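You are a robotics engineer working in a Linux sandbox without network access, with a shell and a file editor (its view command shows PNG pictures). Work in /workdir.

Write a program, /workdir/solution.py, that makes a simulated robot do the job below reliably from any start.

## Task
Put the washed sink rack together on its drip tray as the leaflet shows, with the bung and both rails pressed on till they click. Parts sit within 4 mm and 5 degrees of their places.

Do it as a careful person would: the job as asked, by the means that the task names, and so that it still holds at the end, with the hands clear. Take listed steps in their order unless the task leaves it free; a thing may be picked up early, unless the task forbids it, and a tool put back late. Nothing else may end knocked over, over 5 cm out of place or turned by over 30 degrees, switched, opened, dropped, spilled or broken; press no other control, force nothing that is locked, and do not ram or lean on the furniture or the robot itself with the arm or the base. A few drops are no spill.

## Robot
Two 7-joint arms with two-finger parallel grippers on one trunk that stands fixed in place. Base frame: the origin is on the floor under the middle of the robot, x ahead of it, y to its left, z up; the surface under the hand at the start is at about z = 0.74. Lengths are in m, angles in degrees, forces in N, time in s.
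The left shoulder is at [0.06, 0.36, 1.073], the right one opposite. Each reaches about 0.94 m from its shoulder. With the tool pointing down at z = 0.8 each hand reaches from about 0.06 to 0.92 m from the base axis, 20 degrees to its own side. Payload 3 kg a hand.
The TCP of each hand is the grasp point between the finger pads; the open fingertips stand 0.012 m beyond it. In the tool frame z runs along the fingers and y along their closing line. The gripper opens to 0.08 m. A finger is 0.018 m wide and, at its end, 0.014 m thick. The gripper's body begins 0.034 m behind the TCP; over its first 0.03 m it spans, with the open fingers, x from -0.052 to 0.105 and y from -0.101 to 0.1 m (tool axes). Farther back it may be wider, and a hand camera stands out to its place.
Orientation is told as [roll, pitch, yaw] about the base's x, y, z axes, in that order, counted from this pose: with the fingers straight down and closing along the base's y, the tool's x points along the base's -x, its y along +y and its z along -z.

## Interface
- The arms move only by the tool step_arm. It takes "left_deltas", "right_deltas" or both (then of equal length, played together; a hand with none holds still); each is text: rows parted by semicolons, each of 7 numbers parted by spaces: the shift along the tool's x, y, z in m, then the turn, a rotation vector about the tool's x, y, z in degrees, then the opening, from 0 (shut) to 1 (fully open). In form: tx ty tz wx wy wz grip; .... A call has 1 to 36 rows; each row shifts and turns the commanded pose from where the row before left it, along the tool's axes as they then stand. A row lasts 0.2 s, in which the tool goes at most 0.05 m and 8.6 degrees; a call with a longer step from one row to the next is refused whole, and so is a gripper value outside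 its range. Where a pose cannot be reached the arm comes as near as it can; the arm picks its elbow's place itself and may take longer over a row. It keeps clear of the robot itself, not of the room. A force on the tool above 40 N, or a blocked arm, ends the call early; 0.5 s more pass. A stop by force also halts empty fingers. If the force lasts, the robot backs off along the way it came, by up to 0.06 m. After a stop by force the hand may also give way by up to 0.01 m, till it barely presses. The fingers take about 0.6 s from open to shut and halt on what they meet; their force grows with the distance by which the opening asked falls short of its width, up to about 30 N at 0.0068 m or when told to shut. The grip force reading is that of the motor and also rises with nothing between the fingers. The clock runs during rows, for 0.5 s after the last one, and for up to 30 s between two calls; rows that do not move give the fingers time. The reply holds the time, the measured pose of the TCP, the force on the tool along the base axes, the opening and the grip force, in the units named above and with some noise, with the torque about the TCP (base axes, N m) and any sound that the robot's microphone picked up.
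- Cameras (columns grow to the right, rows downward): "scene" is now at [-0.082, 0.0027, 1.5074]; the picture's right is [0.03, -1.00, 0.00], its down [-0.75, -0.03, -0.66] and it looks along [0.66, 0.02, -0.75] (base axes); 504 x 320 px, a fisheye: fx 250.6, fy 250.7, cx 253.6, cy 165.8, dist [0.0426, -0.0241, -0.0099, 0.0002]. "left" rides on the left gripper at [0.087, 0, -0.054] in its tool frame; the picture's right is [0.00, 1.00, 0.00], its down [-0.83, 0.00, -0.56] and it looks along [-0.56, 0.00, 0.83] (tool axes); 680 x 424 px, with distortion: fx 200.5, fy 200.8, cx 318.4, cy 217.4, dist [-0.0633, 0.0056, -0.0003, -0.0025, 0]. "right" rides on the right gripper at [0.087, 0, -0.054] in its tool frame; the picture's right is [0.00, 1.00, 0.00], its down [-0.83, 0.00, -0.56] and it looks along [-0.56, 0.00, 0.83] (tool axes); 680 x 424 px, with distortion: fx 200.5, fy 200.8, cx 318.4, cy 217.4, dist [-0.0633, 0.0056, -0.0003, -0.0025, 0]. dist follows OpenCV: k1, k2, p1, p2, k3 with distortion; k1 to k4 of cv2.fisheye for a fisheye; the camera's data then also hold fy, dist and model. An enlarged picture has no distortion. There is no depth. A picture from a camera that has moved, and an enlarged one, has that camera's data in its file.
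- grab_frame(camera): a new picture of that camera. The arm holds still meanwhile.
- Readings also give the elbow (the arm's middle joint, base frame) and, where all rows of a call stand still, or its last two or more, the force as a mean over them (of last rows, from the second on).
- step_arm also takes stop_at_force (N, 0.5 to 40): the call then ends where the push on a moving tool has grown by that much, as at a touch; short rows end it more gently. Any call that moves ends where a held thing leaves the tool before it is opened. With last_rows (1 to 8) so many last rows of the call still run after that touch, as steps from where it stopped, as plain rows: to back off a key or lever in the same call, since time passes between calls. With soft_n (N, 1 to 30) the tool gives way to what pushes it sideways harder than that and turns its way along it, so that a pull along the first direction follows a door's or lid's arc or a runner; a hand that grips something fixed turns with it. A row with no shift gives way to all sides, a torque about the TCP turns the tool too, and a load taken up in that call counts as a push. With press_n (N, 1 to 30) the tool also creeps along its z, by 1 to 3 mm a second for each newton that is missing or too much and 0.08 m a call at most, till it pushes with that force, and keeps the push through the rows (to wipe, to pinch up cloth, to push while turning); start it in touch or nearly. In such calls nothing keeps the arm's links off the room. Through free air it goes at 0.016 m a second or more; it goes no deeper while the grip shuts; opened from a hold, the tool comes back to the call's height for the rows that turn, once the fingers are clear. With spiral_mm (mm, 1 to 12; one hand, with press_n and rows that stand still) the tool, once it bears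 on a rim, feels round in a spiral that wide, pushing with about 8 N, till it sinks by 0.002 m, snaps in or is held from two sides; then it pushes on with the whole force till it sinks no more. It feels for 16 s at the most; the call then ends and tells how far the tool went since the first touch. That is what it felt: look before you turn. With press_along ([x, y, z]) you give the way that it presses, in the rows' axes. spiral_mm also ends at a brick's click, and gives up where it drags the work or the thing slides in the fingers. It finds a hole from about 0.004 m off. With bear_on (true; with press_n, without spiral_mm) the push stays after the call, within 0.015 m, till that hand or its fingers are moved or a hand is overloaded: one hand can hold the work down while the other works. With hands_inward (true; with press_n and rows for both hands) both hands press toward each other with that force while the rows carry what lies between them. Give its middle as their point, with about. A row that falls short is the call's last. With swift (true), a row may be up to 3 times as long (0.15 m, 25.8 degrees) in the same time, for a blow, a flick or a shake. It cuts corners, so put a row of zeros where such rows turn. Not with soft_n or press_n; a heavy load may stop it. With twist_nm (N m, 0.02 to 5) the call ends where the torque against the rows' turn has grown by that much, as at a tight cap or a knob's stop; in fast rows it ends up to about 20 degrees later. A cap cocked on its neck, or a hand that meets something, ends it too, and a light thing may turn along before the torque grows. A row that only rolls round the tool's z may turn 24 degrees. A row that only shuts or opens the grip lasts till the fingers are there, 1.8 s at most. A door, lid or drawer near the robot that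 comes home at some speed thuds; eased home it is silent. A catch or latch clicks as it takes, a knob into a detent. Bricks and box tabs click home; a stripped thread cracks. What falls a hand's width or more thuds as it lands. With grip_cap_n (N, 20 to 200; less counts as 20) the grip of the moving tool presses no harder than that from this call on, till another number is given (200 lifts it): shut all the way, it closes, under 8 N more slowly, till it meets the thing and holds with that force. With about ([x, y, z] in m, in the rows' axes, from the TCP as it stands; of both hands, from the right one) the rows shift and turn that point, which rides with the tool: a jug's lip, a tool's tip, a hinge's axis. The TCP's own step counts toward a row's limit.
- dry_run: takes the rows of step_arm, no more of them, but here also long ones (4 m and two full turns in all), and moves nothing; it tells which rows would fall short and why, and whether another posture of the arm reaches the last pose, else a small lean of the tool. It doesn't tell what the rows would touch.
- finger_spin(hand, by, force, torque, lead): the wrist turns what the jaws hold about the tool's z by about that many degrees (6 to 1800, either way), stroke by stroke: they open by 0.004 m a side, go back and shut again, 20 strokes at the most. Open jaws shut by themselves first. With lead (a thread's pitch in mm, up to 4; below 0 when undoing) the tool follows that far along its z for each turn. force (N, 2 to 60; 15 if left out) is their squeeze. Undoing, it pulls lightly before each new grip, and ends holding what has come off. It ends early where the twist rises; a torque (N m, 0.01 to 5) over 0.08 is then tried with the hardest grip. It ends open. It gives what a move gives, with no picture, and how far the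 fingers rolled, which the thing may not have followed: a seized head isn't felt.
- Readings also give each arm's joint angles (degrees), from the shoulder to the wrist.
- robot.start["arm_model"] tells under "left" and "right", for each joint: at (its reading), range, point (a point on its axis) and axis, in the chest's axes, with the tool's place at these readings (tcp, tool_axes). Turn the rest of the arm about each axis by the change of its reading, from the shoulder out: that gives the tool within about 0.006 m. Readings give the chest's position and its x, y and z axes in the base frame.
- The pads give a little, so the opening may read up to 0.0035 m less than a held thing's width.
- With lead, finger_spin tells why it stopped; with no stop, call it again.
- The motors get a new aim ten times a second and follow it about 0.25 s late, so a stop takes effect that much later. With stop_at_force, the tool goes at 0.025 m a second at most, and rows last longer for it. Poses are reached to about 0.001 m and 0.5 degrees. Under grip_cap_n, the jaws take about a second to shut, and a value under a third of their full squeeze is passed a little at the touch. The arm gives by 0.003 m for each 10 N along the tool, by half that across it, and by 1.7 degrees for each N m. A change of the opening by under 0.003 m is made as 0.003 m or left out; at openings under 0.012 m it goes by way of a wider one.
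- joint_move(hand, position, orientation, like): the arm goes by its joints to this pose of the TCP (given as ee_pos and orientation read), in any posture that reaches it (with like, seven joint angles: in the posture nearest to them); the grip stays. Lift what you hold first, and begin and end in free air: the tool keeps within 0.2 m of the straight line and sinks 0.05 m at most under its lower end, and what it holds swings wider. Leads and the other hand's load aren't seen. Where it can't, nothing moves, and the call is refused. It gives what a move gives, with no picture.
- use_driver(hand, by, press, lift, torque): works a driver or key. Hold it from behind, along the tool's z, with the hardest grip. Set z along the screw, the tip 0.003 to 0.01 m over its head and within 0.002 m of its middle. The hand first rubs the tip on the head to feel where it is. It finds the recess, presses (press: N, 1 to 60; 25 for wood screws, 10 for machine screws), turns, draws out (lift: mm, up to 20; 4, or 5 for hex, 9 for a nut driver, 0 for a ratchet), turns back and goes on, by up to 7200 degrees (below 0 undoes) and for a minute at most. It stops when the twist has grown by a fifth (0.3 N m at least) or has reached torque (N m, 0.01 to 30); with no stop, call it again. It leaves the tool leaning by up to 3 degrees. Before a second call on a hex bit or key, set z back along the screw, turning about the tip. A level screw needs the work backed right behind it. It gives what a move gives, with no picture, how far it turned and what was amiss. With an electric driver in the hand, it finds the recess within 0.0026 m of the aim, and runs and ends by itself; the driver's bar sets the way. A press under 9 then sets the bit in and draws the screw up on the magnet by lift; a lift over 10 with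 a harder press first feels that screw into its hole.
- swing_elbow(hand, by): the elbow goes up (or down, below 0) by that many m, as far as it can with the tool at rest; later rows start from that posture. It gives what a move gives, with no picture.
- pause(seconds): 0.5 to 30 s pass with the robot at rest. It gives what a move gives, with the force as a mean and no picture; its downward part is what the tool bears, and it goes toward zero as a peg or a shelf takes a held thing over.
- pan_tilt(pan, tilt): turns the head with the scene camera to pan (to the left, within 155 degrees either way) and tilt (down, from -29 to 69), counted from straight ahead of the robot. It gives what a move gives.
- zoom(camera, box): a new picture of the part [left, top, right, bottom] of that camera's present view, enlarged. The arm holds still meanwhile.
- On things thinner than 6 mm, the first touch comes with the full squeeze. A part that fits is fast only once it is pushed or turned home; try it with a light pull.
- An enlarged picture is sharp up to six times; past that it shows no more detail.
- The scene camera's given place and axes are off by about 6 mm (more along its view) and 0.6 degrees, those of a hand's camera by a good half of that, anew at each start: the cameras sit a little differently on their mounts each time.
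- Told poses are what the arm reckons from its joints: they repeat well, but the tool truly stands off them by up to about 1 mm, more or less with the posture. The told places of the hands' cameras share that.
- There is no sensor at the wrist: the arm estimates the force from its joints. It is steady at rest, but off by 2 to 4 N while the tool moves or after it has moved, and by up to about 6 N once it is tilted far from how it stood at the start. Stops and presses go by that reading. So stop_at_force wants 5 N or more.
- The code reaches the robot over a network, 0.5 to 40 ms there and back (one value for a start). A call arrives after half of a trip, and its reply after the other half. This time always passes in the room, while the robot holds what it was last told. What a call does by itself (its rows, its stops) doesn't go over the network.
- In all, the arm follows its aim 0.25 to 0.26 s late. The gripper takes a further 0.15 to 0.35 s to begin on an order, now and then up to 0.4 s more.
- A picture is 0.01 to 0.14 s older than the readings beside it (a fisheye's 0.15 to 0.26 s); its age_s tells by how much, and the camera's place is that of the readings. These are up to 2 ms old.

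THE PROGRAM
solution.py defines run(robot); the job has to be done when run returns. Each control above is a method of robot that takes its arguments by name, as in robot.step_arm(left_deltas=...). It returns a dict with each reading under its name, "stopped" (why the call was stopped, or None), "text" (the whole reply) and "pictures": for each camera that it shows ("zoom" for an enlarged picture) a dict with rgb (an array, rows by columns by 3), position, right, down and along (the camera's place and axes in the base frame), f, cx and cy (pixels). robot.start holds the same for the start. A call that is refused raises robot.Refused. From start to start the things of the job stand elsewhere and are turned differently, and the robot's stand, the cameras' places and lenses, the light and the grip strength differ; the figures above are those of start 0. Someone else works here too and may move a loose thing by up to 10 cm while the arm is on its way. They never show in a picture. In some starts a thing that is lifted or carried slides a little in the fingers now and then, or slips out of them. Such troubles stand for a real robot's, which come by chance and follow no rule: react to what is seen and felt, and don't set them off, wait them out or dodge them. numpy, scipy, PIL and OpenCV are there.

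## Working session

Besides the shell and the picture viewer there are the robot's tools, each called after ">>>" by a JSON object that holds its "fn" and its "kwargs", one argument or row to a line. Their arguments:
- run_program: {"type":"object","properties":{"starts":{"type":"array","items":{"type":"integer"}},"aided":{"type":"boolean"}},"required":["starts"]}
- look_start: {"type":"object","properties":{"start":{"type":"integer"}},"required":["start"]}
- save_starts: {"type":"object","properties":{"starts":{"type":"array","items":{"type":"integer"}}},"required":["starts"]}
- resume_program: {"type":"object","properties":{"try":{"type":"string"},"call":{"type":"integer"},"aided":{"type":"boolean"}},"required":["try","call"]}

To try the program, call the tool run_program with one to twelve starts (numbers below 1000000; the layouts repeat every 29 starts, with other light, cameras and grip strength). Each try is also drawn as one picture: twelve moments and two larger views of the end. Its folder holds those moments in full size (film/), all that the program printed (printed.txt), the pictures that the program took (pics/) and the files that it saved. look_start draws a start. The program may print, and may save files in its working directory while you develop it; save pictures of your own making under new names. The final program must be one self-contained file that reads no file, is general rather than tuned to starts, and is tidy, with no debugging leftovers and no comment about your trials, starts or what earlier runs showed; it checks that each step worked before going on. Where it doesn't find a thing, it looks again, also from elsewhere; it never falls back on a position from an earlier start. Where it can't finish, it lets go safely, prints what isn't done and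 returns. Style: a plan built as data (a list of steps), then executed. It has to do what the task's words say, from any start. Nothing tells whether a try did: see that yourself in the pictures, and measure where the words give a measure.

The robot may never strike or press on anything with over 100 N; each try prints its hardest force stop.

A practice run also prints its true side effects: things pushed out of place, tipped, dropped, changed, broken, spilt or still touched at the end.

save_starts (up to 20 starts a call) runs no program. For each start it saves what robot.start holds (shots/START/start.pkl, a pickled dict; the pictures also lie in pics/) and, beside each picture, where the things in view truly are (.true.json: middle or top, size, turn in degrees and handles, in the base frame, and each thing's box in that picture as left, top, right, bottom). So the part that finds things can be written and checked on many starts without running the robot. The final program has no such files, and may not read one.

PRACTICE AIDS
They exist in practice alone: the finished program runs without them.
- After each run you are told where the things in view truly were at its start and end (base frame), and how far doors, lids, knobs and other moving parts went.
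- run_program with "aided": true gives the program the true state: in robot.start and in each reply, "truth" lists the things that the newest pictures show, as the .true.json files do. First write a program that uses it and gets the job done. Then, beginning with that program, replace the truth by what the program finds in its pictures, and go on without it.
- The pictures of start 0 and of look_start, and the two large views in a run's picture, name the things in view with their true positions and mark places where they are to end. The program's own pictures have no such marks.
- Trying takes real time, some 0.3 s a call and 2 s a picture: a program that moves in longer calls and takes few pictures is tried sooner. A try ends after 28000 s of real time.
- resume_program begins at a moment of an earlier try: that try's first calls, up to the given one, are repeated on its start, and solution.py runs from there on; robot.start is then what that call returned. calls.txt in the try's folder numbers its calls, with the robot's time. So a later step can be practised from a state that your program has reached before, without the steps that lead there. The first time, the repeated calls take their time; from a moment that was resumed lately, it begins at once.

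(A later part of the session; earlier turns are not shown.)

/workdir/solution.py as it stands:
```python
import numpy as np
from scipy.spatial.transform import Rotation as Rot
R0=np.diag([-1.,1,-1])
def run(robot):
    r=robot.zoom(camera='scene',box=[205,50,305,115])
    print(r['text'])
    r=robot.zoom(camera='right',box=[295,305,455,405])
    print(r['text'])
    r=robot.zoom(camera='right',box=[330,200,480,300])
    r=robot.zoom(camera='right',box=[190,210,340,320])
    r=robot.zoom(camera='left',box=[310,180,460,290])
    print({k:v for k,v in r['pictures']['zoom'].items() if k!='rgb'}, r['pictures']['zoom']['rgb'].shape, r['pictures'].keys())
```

View /workdir/runs/003_start0/film.png

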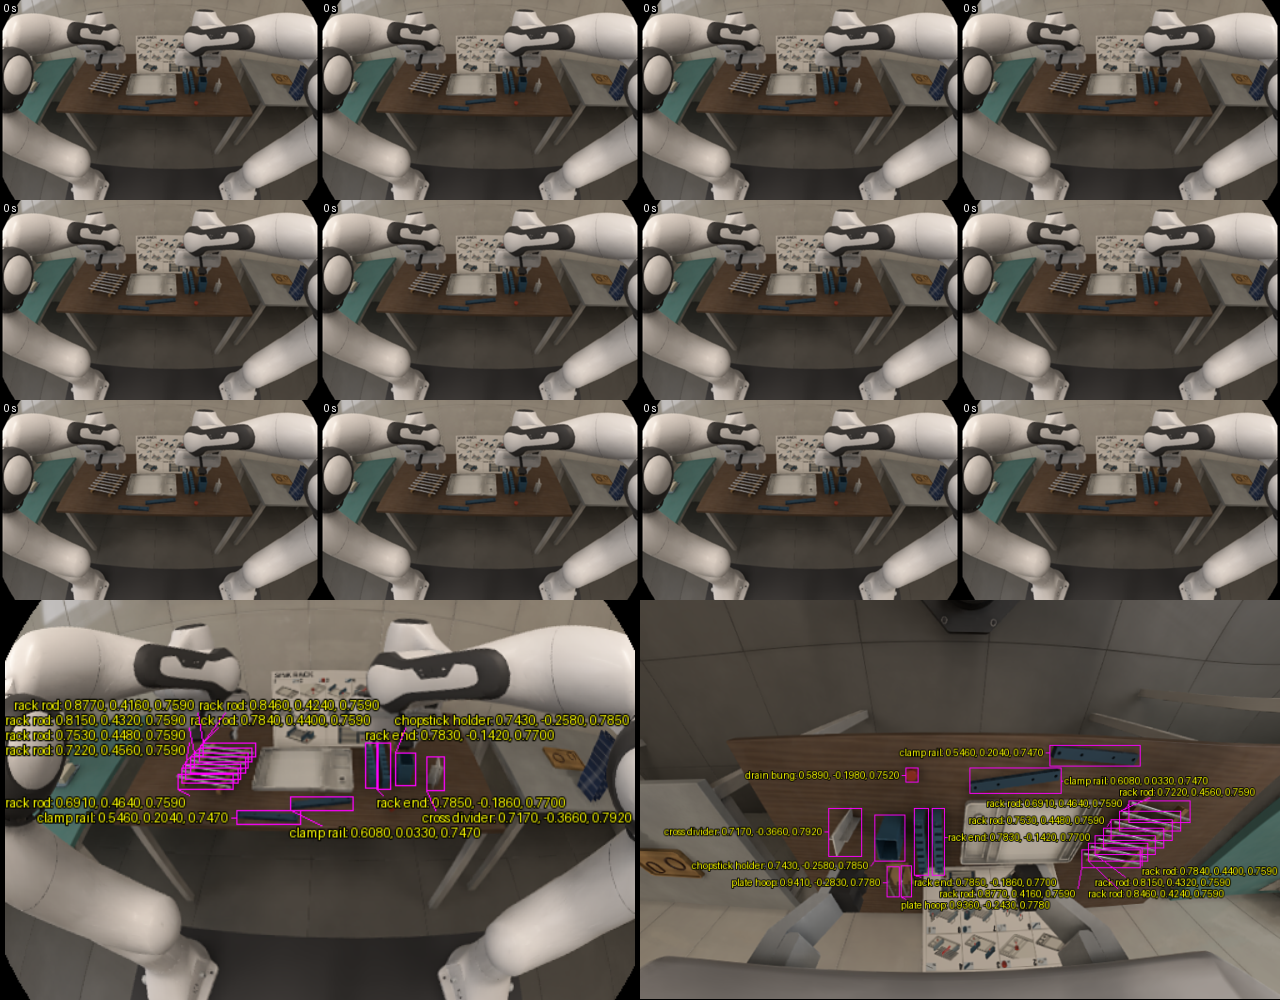

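View /workdir/runs/003_start0/pics/001_zoom.png

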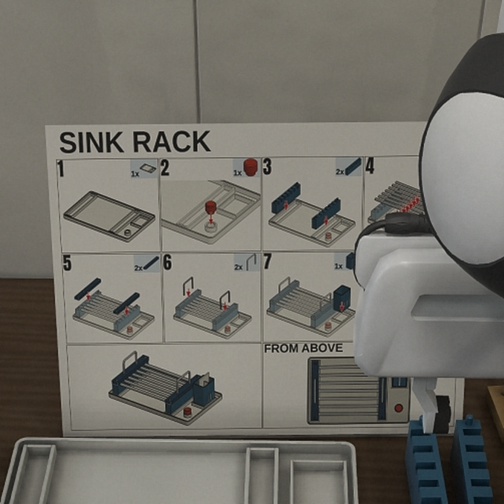

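View /workdir/runs/003_start0/pics/003_zoom.png

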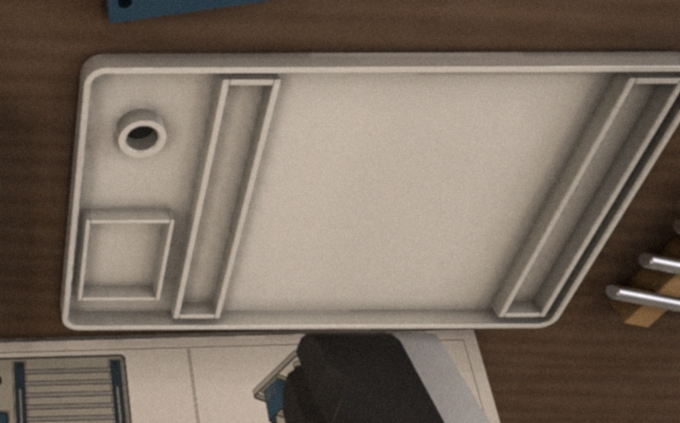

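View /workdir/runs/003_start0/pics/004_zoom.png

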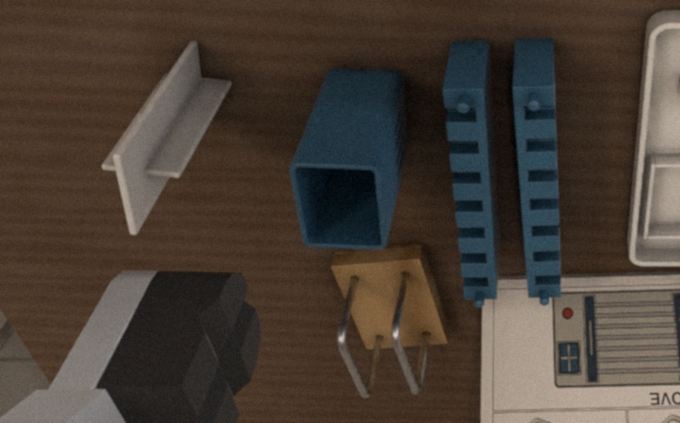

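```bash
cd /workdir; cat > dev/base.py <<'E'
import numpy as np, cv2, pickle
from scipy.spatial.transform import Rotation as Rot
R0=np.diag([-1.,1,-1])
def ori(r=0,p=0,y=0): return Rot.from_euler('xyz',[r,p,y],degrees=True).as_matrix()@R0
class Bot:
    def __init__(s,robot):
        s.r=robot; s.last=dict(robot.start); s.grip={'left':1.,'right':1.}; s.n=0
    def upd(s,r):
        s.last.update(r); return r
    def pose(s,h):
        return np.array(s.last[h+'_ee_pos']),ori(*s.last[h+'_orientation'])
    def rows(s,p,R,p1,R1,g,step=.04,ang=7.5):
        rv=Rot.from_matrix(R.T@R1).as_rotvec()
        n=int(max(1,np.ceil(np.linalg.norm(p1-p)/step),np.ceil(np.degrees(np.linalg.norm(rv))/ang)))
        out=[]
        for i in range(n):
            Ri=R@Rot.from_rotvec(rv*i/n).as_matrix()
            out.append(list(Ri.T@(p1-p)/n)+list(np.degrees(rv)/n)+[g])
        return out
    def go(s,h,p1,R1=None,g=None,step=.04,**kw):
        p,R=s.pose(h)
        if R1 is None: R1=R
        if g is not None: s.grip[h]=g
        rows=s.rows(p,R,np.array(p1,float),R1,s.grip[h],step)
        for i in range(0,len(rows),36):
            t=';'.join(' '.join('%.5f'%v for v in r) for r in rows[i:i+36])
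            r=s.upd(s.r.step_arm(**{h+'_deltas':t},**kw))
        print('go',h,np.round(p1,4),'->',r[h+'_ee_pos'],r[h+'_orientation'],r[h+'_force'],r[h+'_opening'],r['stopped'],list(r['pictures']),r['t'])
        return r
    def zoom_at(s,h,P,mag):
        pic=s.r.grab_frame(camera=h)['pictures'][h] if False else None
        p,R=s.pose(h)
        c=p+R@np.array([.087,0,-.054])
        A=R@np.array([[0,1,0],[-.8266,0,-.5629],[-.5629,0,.8266]]).T
        q=A.T@(np.array(P)-c); x=q[:2]/q[2]; r2=x@x
        x=x*(1-.0633*r2+.0056*r2*r2)
        u,v=318.4+200.5*x[0],217.4+200.8*x[1]
        w,hh=340/mag,212/mag
        u=np.clip(u,w,680-w);v=np.clip(v,hh,424-hh)
        r=s.r.zoom(camera=h,box=[int(u-w),int(v-hh),int(u+w),int(v+hh)])
        return r['pictures']['zoom']
E
cat dev/base.py > solution.py; cat >> solution.py <<'E'
def run(robot):
    b=Bot(robot)
    r=b.go('right',[0.6,-0.35,1.1]); print(r['text'])
    b.go('left',[0.6,0.4,1.1])
    robot.zoom(camera='scene',box=[212,55,296,115])
    robot.zoom(camera='scene',box=[212,60,256,105])
    robot.zoom(camera='scene',box=[252,60,296,105])
    b.go('right',[0.78,0.05,1.0],ori(0,-25,20))
    for y in (0.2,0.1,0.0,-0.1):
        for z in (0.95,0.85):
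            b.zoom_at('right',[1.05,y,z],4)
    b.zoom_at('right',[0.98,0.0,.77],4)
    b.zoom_at('right',[0.98,0.15,.77],4)
E
```

```text
(no output)
```

>>> {"fn": "run_program", "kwargs": {
  "starts": [0]
}}

```text
start 0: the program ran to its end; ended at 7 s after 16 calls; force stops 0; side effects: none; picture: runs/004_start0/film.png
truly, at the start (base frame, m): rack end middle [0.783, -0.142, 0.77], turned -88.0 degrees; rack end middle [0.785, -0.186, 0.77], turned 90.0 degrees; rack rod middle [0.691, 0.464, 0.759], turned 166.0 degrees; rack rod middle [0.722, 0.456, 0.759], turned 166.0 degrees; rack rod middle [0.753, 0.448, 0.759], turned 166.0 degrees; rack rod middle [0.784, 0.44, 0.759], turned 166.0 degrees; rack rod middle [0.815, 0.432, 0.759], turned 166.0 degrees; rack rod middle [0.846, 0.424, 0.759], turned 166.0 degrees; rack rod middle [0.877, 0.416, 0.759], turned 166.0 degrees; plate hoop middle [0.936, -0.243, 0.778], turned -83.0 degrees; plate hoop middle [0.941, -0.283, 0.778], turned -83.0 degrees; chopstick holder middle [0.743, -0.258, 0.785], turned -93.0 degrees; cross divider middle [0.717, -0.366, 0.792], turned -99.0 degrees; drain bung middle [0.589, -0.198, 0.752], turned -76.0 degrees; clamp rail middle [0.546, 0.204, 0.747], turned -3.0 degrees; clamp rail middle [0.608, 0.033, 0.747], turned 9.0 degrees
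truly, at the end (base frame, m): rack end middle [0.783, -0.142, 0.77], turned -88.0 degrees; rack end middle [0.785, -0.186, 0.77], turned 90.0 degrees; rack rod middle [0.691, 0.464, 0.759], turned 166.0 degrees; rack rod middle [0.722, 0.456, 0.759], turned 166.0 degrees; rack rod middle [0.753, 0.448, 0.759], turned 166.0 degrees; rack rod middle [0.784, 0.44, 0.759], turned 166.0 degrees; rack rod middle [0.815, 0.432, 0.759], turned 166.0 degrees; rack rod middle [0.846, 0.424, 0.759], turned 166.0 degrees; rack rod middle [0.877, 0.416, 0.759], turned 166.0 degrees; plate hoop middle [0.936, -0.243, 0.778], turned -83.0 degrees; plate hoop middle [0.941, -0.283, 0.778], turned -83.0 degrees; chopstick holder middle [0.743, -0.258, 0.785], turned -93.0 degrees; cross divider middle [0.717, -0.366, 0.792], turned -99.0 degrees; drain bung middle [0.589, -0.198, 0.752], turned -76.0 degrees; clamp rail middle [0.546, 0.204, 0.747], turned -3.0 degrees; clamp rail middle [0.608, 0.033, 0.747], turned 9.0 degrees
go right [ 0.6  -0.35  1.1 ] -> [0.5995, -0.3499, 1.0998] [0.2, 0.1, 0.1] [-0.4, 1.2, 1.1] 0.0801 None [] 1.8
t: 1.8
left_ee_pos: [0.5406, 0.2943, 1.0675]
left_orientation: [0.0, 0.0, 0.0]
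left_force: [0.3, -0.2, 1.0]
left_moment: [0.01, -0.09, 0.04]
left_opening: 0.0801
left_grip_force: 0.0
left_joint angles: [4.0, -10.3, 3.7, 130.9, 0.7, 59.4, 7.2]
left_elbow: [0.084, 0.3531, 1.399]
right_ee_pos: [0.5995, -0.3499, 1.0998]
right_orientation: [0.2, 0.1, 0.1]
right_force: [-0.4, 1.2, 1.1]
right_moment: [-0.05, 0.03, -0.15]
right_opening: 0.0801
right_grip_force: 0.0
right_joint angles: [9.0, -2.4, -7.9, 117.1, -0.2, 65.4, 1.1]
right_elbow: [0.129, -0.361, 1.3918]
right joints allow a turn about the tool's z of: [110.0, -210.0]
chest position: [-0.0, 0.0002, 1.0731]
chest axes: [[1.0, 0.0, 0.0001], [0.0, 1.0, -0.0002], [-0.0001, 0.0002, 1.0]]
head pan, tilt: [1.9, 48.8]
go left [0.6 0.4 1.1] -> [0.6001, 0.4004, 1.0998] [-0.1, 0.1, 0.0] [-0.8, 0.0, 0.2] 0.0801 None [] 3.1
go right [0.78 0.05 1.  ] -> [0.7801, 0.05, 1.0] [-0.3, -24.9, 20.2] [1.7, -0.4, 1.4] 0.0801 None [] 6.1
```

```bash
cd /workdir; cat > dev/mont.py <<'E'
import sys,cv2,numpy as np
# usage: mont.py out cols [r180] files...
out=sys.argv[1]; cols=int(sys.argv[2]); fs=sys.argv[3:]
rot=False; sc=1
while fs[0] in('r180',) or fs[0].startswith('x='):
    if fs[0]=='r180': rot=True
    else: sc=float(fs[0][2:])
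    fs=fs[1:]
ims=[cv2.imread(f) for f in fs]
if rot: ims=[cv2.rotate(i,cv2.ROTATE_180) for i in ims]
if sc!=1: ims=[cv2.resize(i,None,fx=sc,fy=sc,interpolation=cv2.INTER_AREA if sc<1 else cv2.INTER_CUBIC) for i in ims]
H=max(i.shape[0] for i in ims);W=max(i.shape[1] for i in ims)
rows=(len(ims)+cols-1)//cols
M=np.zeros((rows*H,cols*W,3),np.uint8)
for k,i in enumerate(ims):
    y,x=k//cols*H,k%cols*W
    M[y:y+i.shape[0],x:x+i.shape[1]]=i
    cv2.putText(M,fs[k].split('/')[-1][:22],(x+3,y+14),0,.45,(0,255,255),1)
cv2.imwrite(out,M)
E
ls runs/004_start0/pics/*.png; python3 dev/mont.py pics/m.png 3 runs/004_start0/pics/00[345]_zoom.png;  python3 dev/mont.py pics/m2.png 2 r180 runs/004_start0/pics/0{07,09,11,08,10,12}_zoom.png
```

```text
runs/004_start0/pics/000_left.png
runs/004_start0/pics/000_right.png
runs/004_start0/pics/000_scene.png
runs/004_start0/pics/003_zoom.png
runs/004_start0/pics/004_zoom.png
runs/004_start0/pics/005_zoom.png
runs/004_start0/pics/008_zoom.png
runs/004_start0/pics/009_zoom.png
runs/004_start0/pics/010_zoom.png
runs/004_start0/pics/011_zoom.png
runs/004_start0/pics/012_zoom.png
runs/004_start0/pics/013_zoom.png
runs/004_start0/pics/014_zoom.png
runs/004_start0/pics/015_zoom.png
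runs/004_start0/pics/016_zoom.png
runs/004_start0/pics/017_zoom.png[ WARN:0@0.009] global loadsave.cpp:275 findDecoder imread_('runs/004_start0/pics/007_zoom.png'): can't open/read file: check file path/integrity
Traceback (most recent call last):
  File "/workdir/dev/mont.py", line 12, in <module>
    H=max(i.shape[0] for i in ims);W=max(i.shape[1] for i in ims)
  File "/workdir/dev/mont.py", line 12, in <genexpr>
    H=max(i.shape[0] for i in ims);W=max(i.shape[1] for i in ims)
          ^^^^^^^
AttributeError: 'NoneType' object has no attribute 'shape'
```

View /workdir/pics/m.png

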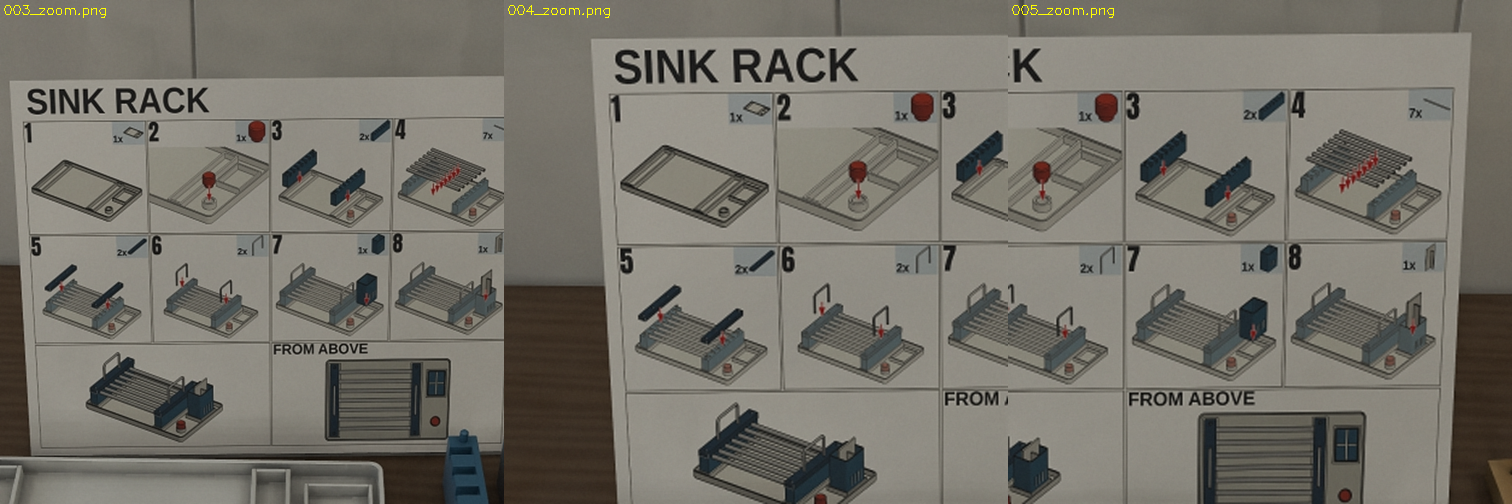

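```bash
cd /workdir; python3 dev/mont.py pics/m2.png 2 r180 runs/004_start0/pics/0{09,11,13,15,17,16}_zoom.png
```

```text
(no output)
```

View /workdir/pics/m2.png

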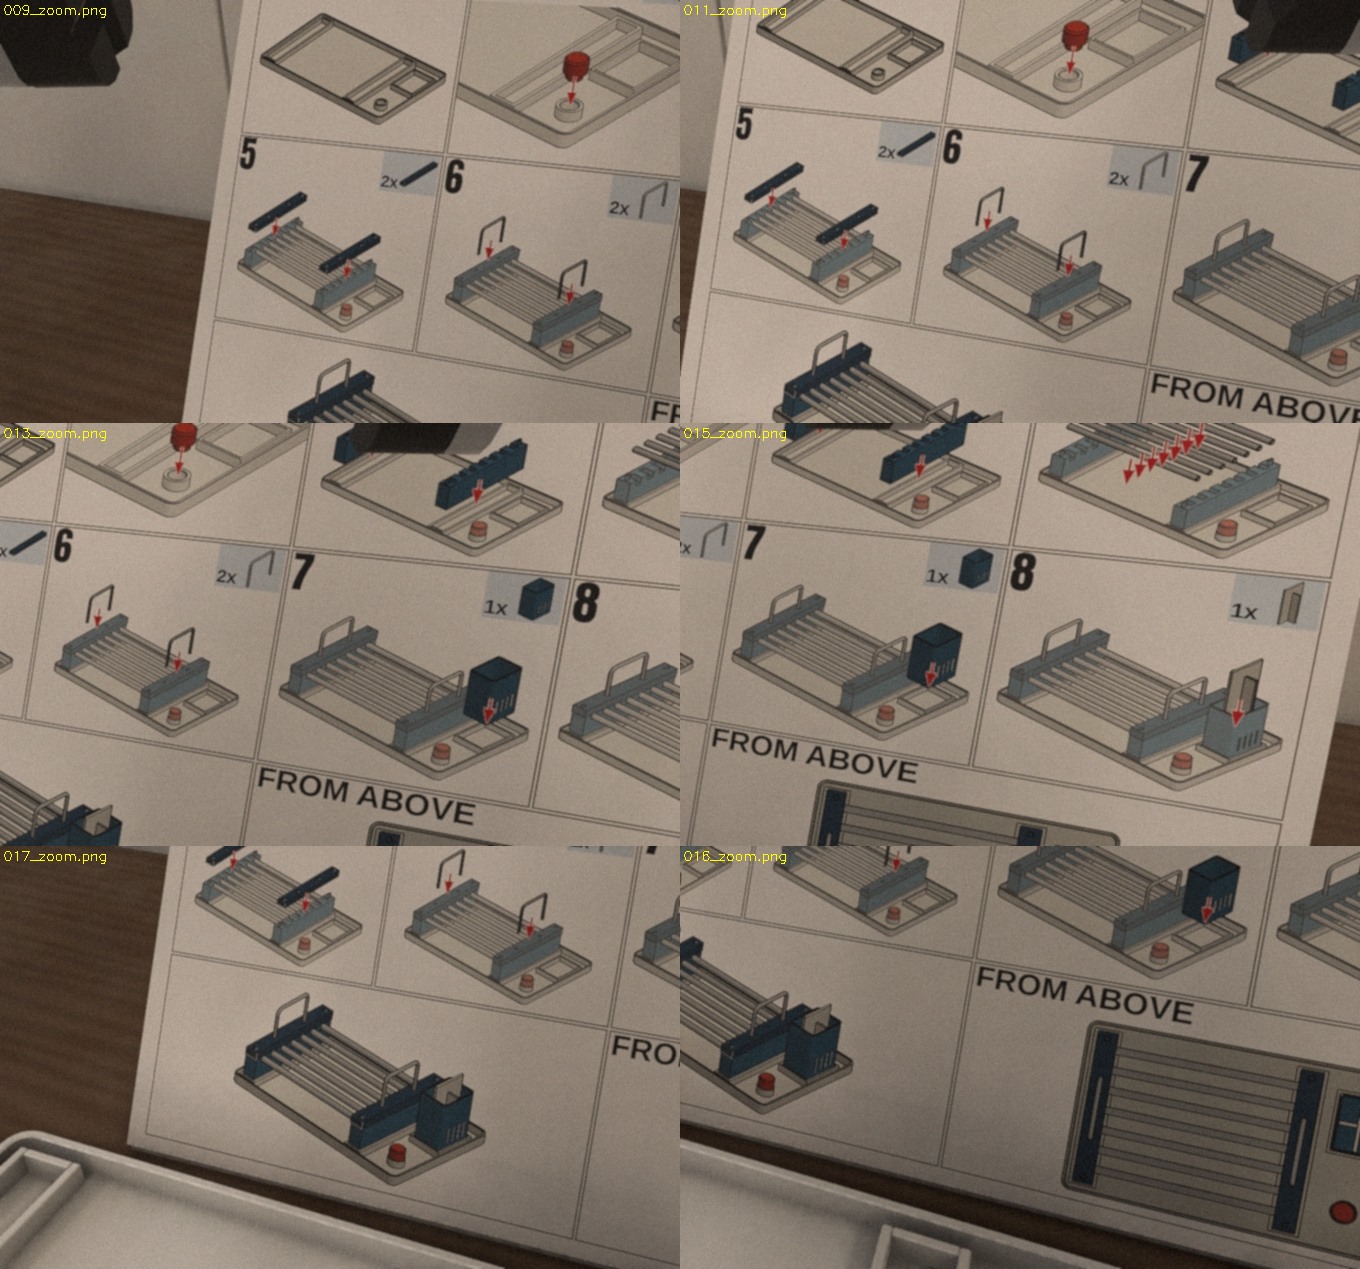

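```bash
cd /workdir; cat >> dev/base.py <<'E'
    def view(s,h,P,d,roll=0,pitch=0,yaw=0,mags=(2,),off=(0,0)):
        R=ori(roll,pitch,yaw)
        al=R@np.array([-.5629,0,.8266])
        c=np.array(P)-al*d
        p=c-R@np.array([.087,0,-.054])
        s.go(h,p,R)
        for m in mags: s.zoom_at(h,P,m)
E
cat dev/base.py > solution.py; cat >> solution.py <<'E'
def run(robot):
    b=Bot(robot)
    b.go('left',[0.6,0.45,1.1])
    b.view('right',[0.79,0.1,.75],.3,0,20,0,(1.6,))
    b.view('right',[0.79,-0.02,.75],.22,0,20,0,(2.5,))
    b.view('right',[0.785,-0.164,.8],.22,0,20,0,(2.2,))
    b.view('right',[0.785,-0.164,.8],.22,0,0,70,(2.5,))
    b.view('right',[0.785,-0.164,.8],.25,0,0,0,(2.5,))
    b.view('right',[0.743,-0.258,.8],.25,0,10,0,(4,))
    b.view('right',[0.743,-0.258,.8],.28,0,-10,60,(4,))
    b.view('right',[0.717,-0.366,.8],.28,0,-10,50,(4,))
    b.view('right',[0.717,-0.366,.8],.25,0,20,0,(4,))
    b.view('right',[0.94,-0.263,.78],.25,0,-10,60,(4,))
    b.view('right',[0.94,-0.263,.78],.25,0,10,0,(4,))
    b.view('right',[0.589,-0.198,.752],.25,0,0,0,(6,))
    b.view('right',[0.589,-0.198,.752],.2,0,-25,0,(6,))
    b.view('right',[0.608,0.033,.752],.2,0,20,0,(3,))
    b.view('right',[0.608,0.033,.752],.2,0,-15,0,(3,))
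    b.go('right',[0.6,-0.35,1.1],ori())
    b.view('left',[0.784,0.44,.759],.25,0,20,0,(2,))
    b.view('left',[0.784,0.44,.759],.25,0,-10,-60,(2,))
    b.view('left',[0.79,0.2,.75],.2,0,-10,-60,(3,))
    b.view('left',[0.79,-0.02,.75],.22,0,-10,-70,(3,))
    b.view('left',[0.785,-0.164,.8],.25,0,-10,-70,(3,))
E
```

```text
(no output)
```

>>> {"fn": "run_program", "kwargs": {
  "starts": [0]
}}

```text
start 0: the program ran to its end; ended at 44 s after 42 calls; force stops 0; side effects: none; picture: runs/005_start0/film.png
truly, at the start (base frame, m): rack end middle [0.783, -0.142, 0.77], turned -88.0 degrees; rack end middle [0.785, -0.186, 0.77], turned 90.0 degrees; rack rod middle [0.691, 0.464, 0.759], turned 166.0 degrees; rack rod middle [0.722, 0.456, 0.759], turned 166.0 degrees; rack rod middle [0.753, 0.448, 0.759], turned 166.0 degrees; rack rod middle [0.784, 0.44, 0.759], turned 166.0 degrees; rack rod middle [0.815, 0.432, 0.759], turned 166.0 degrees; rack rod middle [0.846, 0.424, 0.759], turned 166.0 degrees; rack rod middle [0.877, 0.416, 0.759], turned 166.0 degrees; plate hoop middle [0.936, -0.243, 0.778], turned -83.0 degrees; plate hoop middle [0.941, -0.283, 0.778], turned -83.0 degrees; chopstick holder middle [0.743, -0.258, 0.785], turned -93.0 degrees; cross divider middle [0.717, -0.366, 0.792], turned -99.0 degrees; drain bung middle [0.589, -0.198, 0.752], turned -76.0 degrees; clamp rail middle [0.546, 0.204, 0.747], turned -3.0 degrees; clamp rail middle [0.608, 0.033, 0.747], turned 9.0 degrees
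truly, at the end (base frame, m): rack end middle [0.783, -0.142, 0.77], turned -88.0 degrees; rack end middle [0.785, -0.186, 0.77], turned 90.0 degrees; rack rod middle [0.691, 0.464, 0.759], turned 166.0 degrees; rack rod middle [0.722, 0.456, 0.759], turned 166.0 degrees; rack rod middle [0.753, 0.448, 0.759], turned 166.0 degrees; rack rod middle [0.784, 0.44, 0.759], turned 166.0 degrees; rack rod middle [0.815, 0.432, 0.759], turned 166.0 degrees; rack rod middle [0.846, 0.424, 0.759], turned 166.0 degrees; rack rod middle [0.877, 0.416, 0.759], turned 166.0 degrees; plate hoop middle [0.936, -0.243, 0.778], turned -83.0 degrees; plate hoop middle [0.941, -0.283, 0.778], turned -83.0 degrees; chopstick holder middle [0.743, -0.258, 0.785], turned -93.0 degrees; cross divider middle [0.717, -0.366, 0.792], turned -99.0 degrees; drain bung middle [0.589, -0.198, 0.752], turned -76.0 degrees; clamp rail middle [0.546, 0.204, 0.747], turned -3.0 degrees; clamp rail middle [0.608, 0.033, 0.747], turned 9.0 degrees
.0, 0.0] [-0.6, 0.4, 0.9] 0.0801 None [] 1.6
go right [0.7794 0.1    0.9603] -> [0.6979, 0.0306, 0.9941] [0.1, 14.1, 0.0] [-1.5, 1.2, -0.4] 0.0801 None [] 4.0
go right [ 0.7991 -0.02    0.8827] -> [0.699, 0.0278, 0.992] [0.0, 14.2, -0.1] [0.9, 0.6, 1.0] 0.0801 None [] 4.8
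go right [ 0.7941 -0.164   0.9327] -> [0.724, -0.0259, 0.975] [-0.1, 15.7, 0.0] [-0.5, 0.2, 0.6] 0.0801 None [] 6.0
go right [ 0.7724 -0.1986  0.9279] -> [0.7717, -0.1981, 0.9276] [0.2, 0.1, 70.1] [0.2, 2.1, 0.5] 0.0801 None [] 8.6
go right [ 0.7313 -0.164   0.9526] -> [0.7314, -0.1646, 0.9522] [0.3, -0.3, -0.4] [0.2, 0.5, -0.1] 0.0801 None [] 11.2
go right [ 0.7166 -0.258   0.9597] -> [0.7167, -0.2577, 0.9603] [0.0, 10.3, 0.3] [-0.8, 0.4, 0.6] 0.0801 None [] 12.4
go right [ 0.6928 -0.3449  0.9625] -> [0.6932, -0.3454, 0.9623] [-0.6, -10.0, 60.1] [1.9, 1.6, 0.7] 0.0801 None [] 14.8
go right [ 0.6525 -0.4429  0.9625] -> [0.6522, -0.4422, 0.9631] [0.3, -9.9, 49.9] [0.1, 2.9, -0.4] 0.0801 None [] 15.9
go right [ 0.7187 -0.366   0.9618] -> [0.7188, -0.3664, 0.9618] [-0.3, 20.0, -0.4] [-3.0, -0.1, 1.2] 0.0801 None [] 18.1
go right [ 0.9003 -0.3318  0.921 ] -> [0.8723, -0.3362, 0.9264] [2.0, -6.1, 51.5] [0.2, 0.4, -0.5] 0.0801 None [] 20.4
go right [ 0.9136 -0.263   0.9397] -> [0.8716, -0.334, 0.9266] [2.4, -5.7, 50.5] [1.5, -1.5, 1.1] 0.0801 None [] 21.2
go right [ 0.5353 -0.198   0.9046] -> [0.536, -0.197, 0.9038] [-0.2, -0.4, -0.5] [0.5, -0.6, 0.4] 0.0801 None [] 24.2
go right [ 0.5188 -0.198   0.8421] -> [0.5186, -0.198, 0.8425] [0.3, -24.5, 0.2] [1.4, -1.0, 1.4] 0.0801 None [] 25.8
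go right [0.622  0.033  0.8654] -> [0.6224, 0.0337, 0.8642] [-0.3, 20.0, -0.4] [-0.6, 1.5, -0.5] 0.0801 None [] 28.2
go right [0.5545 0.033  0.8529] -> [0.5554, 0.0323, 0.8533] [0.2, -15.2, -0.2] [0.9, 0.5, 1.1] 0.0801 None [] 29.8
go right [ 0.6  -0.35  1.1 ] -> [0.6019, -0.3479, 1.1003] [0.0, -0.2, 0.3] [1.2, 1.7, 1.5] 0.0801 None [] 33.5
go left [0.7857 0.44   0.9208] -> [0.7839, 0.4401, 0.9202] [0.2, 19.9, -0.2] [-0.9, -0.1, 0.2] 0.0801 None [] 36.1
go left [0.7443 0.5088 0.9   ] -> [0.7458, 0.5087, 0.9012] [0.1, -9.9, -59.7] [-0.5, 1.2, 0.2] 0.0801 None [] 38.8
go left [0.7677 0.2386 0.8552] -> [0.7676, 0.2395, 0.8558] [-0.3, -10.2, -59.8] [0.0, 0.2, 0.4] 0.0801 None [] 40.7
go left [0.77   0.035  0.8695] -> [0.7696, 0.034, 0.8697] [-0.1, -9.9, -70.0] [0.5, 1.7, -1.1] 0.0801 None [] 42.9
go left [ 0.7578 -0.0894  0.941 ] -> [0.7573, -0.0895, 0.9405] [-0.1, -9.8, -70.0] [-0.2, -0.7, 1.1] 0.0801 None [] 44.3
```

```bash
cd /workdir; ls runs/005_start0/pics/*zoom.png | tr '\n' ' '; f=(runs/005_start0/pics/*zoom.png); python3 dev/mont.py pics/m.png 2 r180 ${f[@]:0:6}; python3 dev/mont.py pics/m2.png 2 r180 ${f[@]:6:6};  python3 dev/mont.py pics/m3.png 2 r180 ${f[@]:12:8}
```

```text
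runs/005_start0/pics/003_zoom.png runs/005_start0/pics/005_zoom.png runs/005_start0/pics/008_zoom.png runs/005_start0/pics/010_zoom.png runs/005_start0/pics/013_zoom.png runs/005_start0/pics/015_zoom.png runs/005_start0/pics/017_zoom.png runs/005_start0/pics/019_zoom.png runs/005_start0/pics/022_zoom.png runs/005_start0/pics/024_zoom.png runs/005_start0/pics/026_zoom.png runs/005_start0/pics/029_zoom.png runs/005_start0/pics/031_zoom.png runs/005_start0/pics/033_zoom.png runs/005_start0/pics/036_zoom.png runs/005_start0/pics/040_zoom.png runs/005_start0/pics/042_zoom.png runs/005_start0/pics/044_zoom.png runs/005_start0/pics/047_zoom.png runs/005_start0/pics/049_zoom.png 
```

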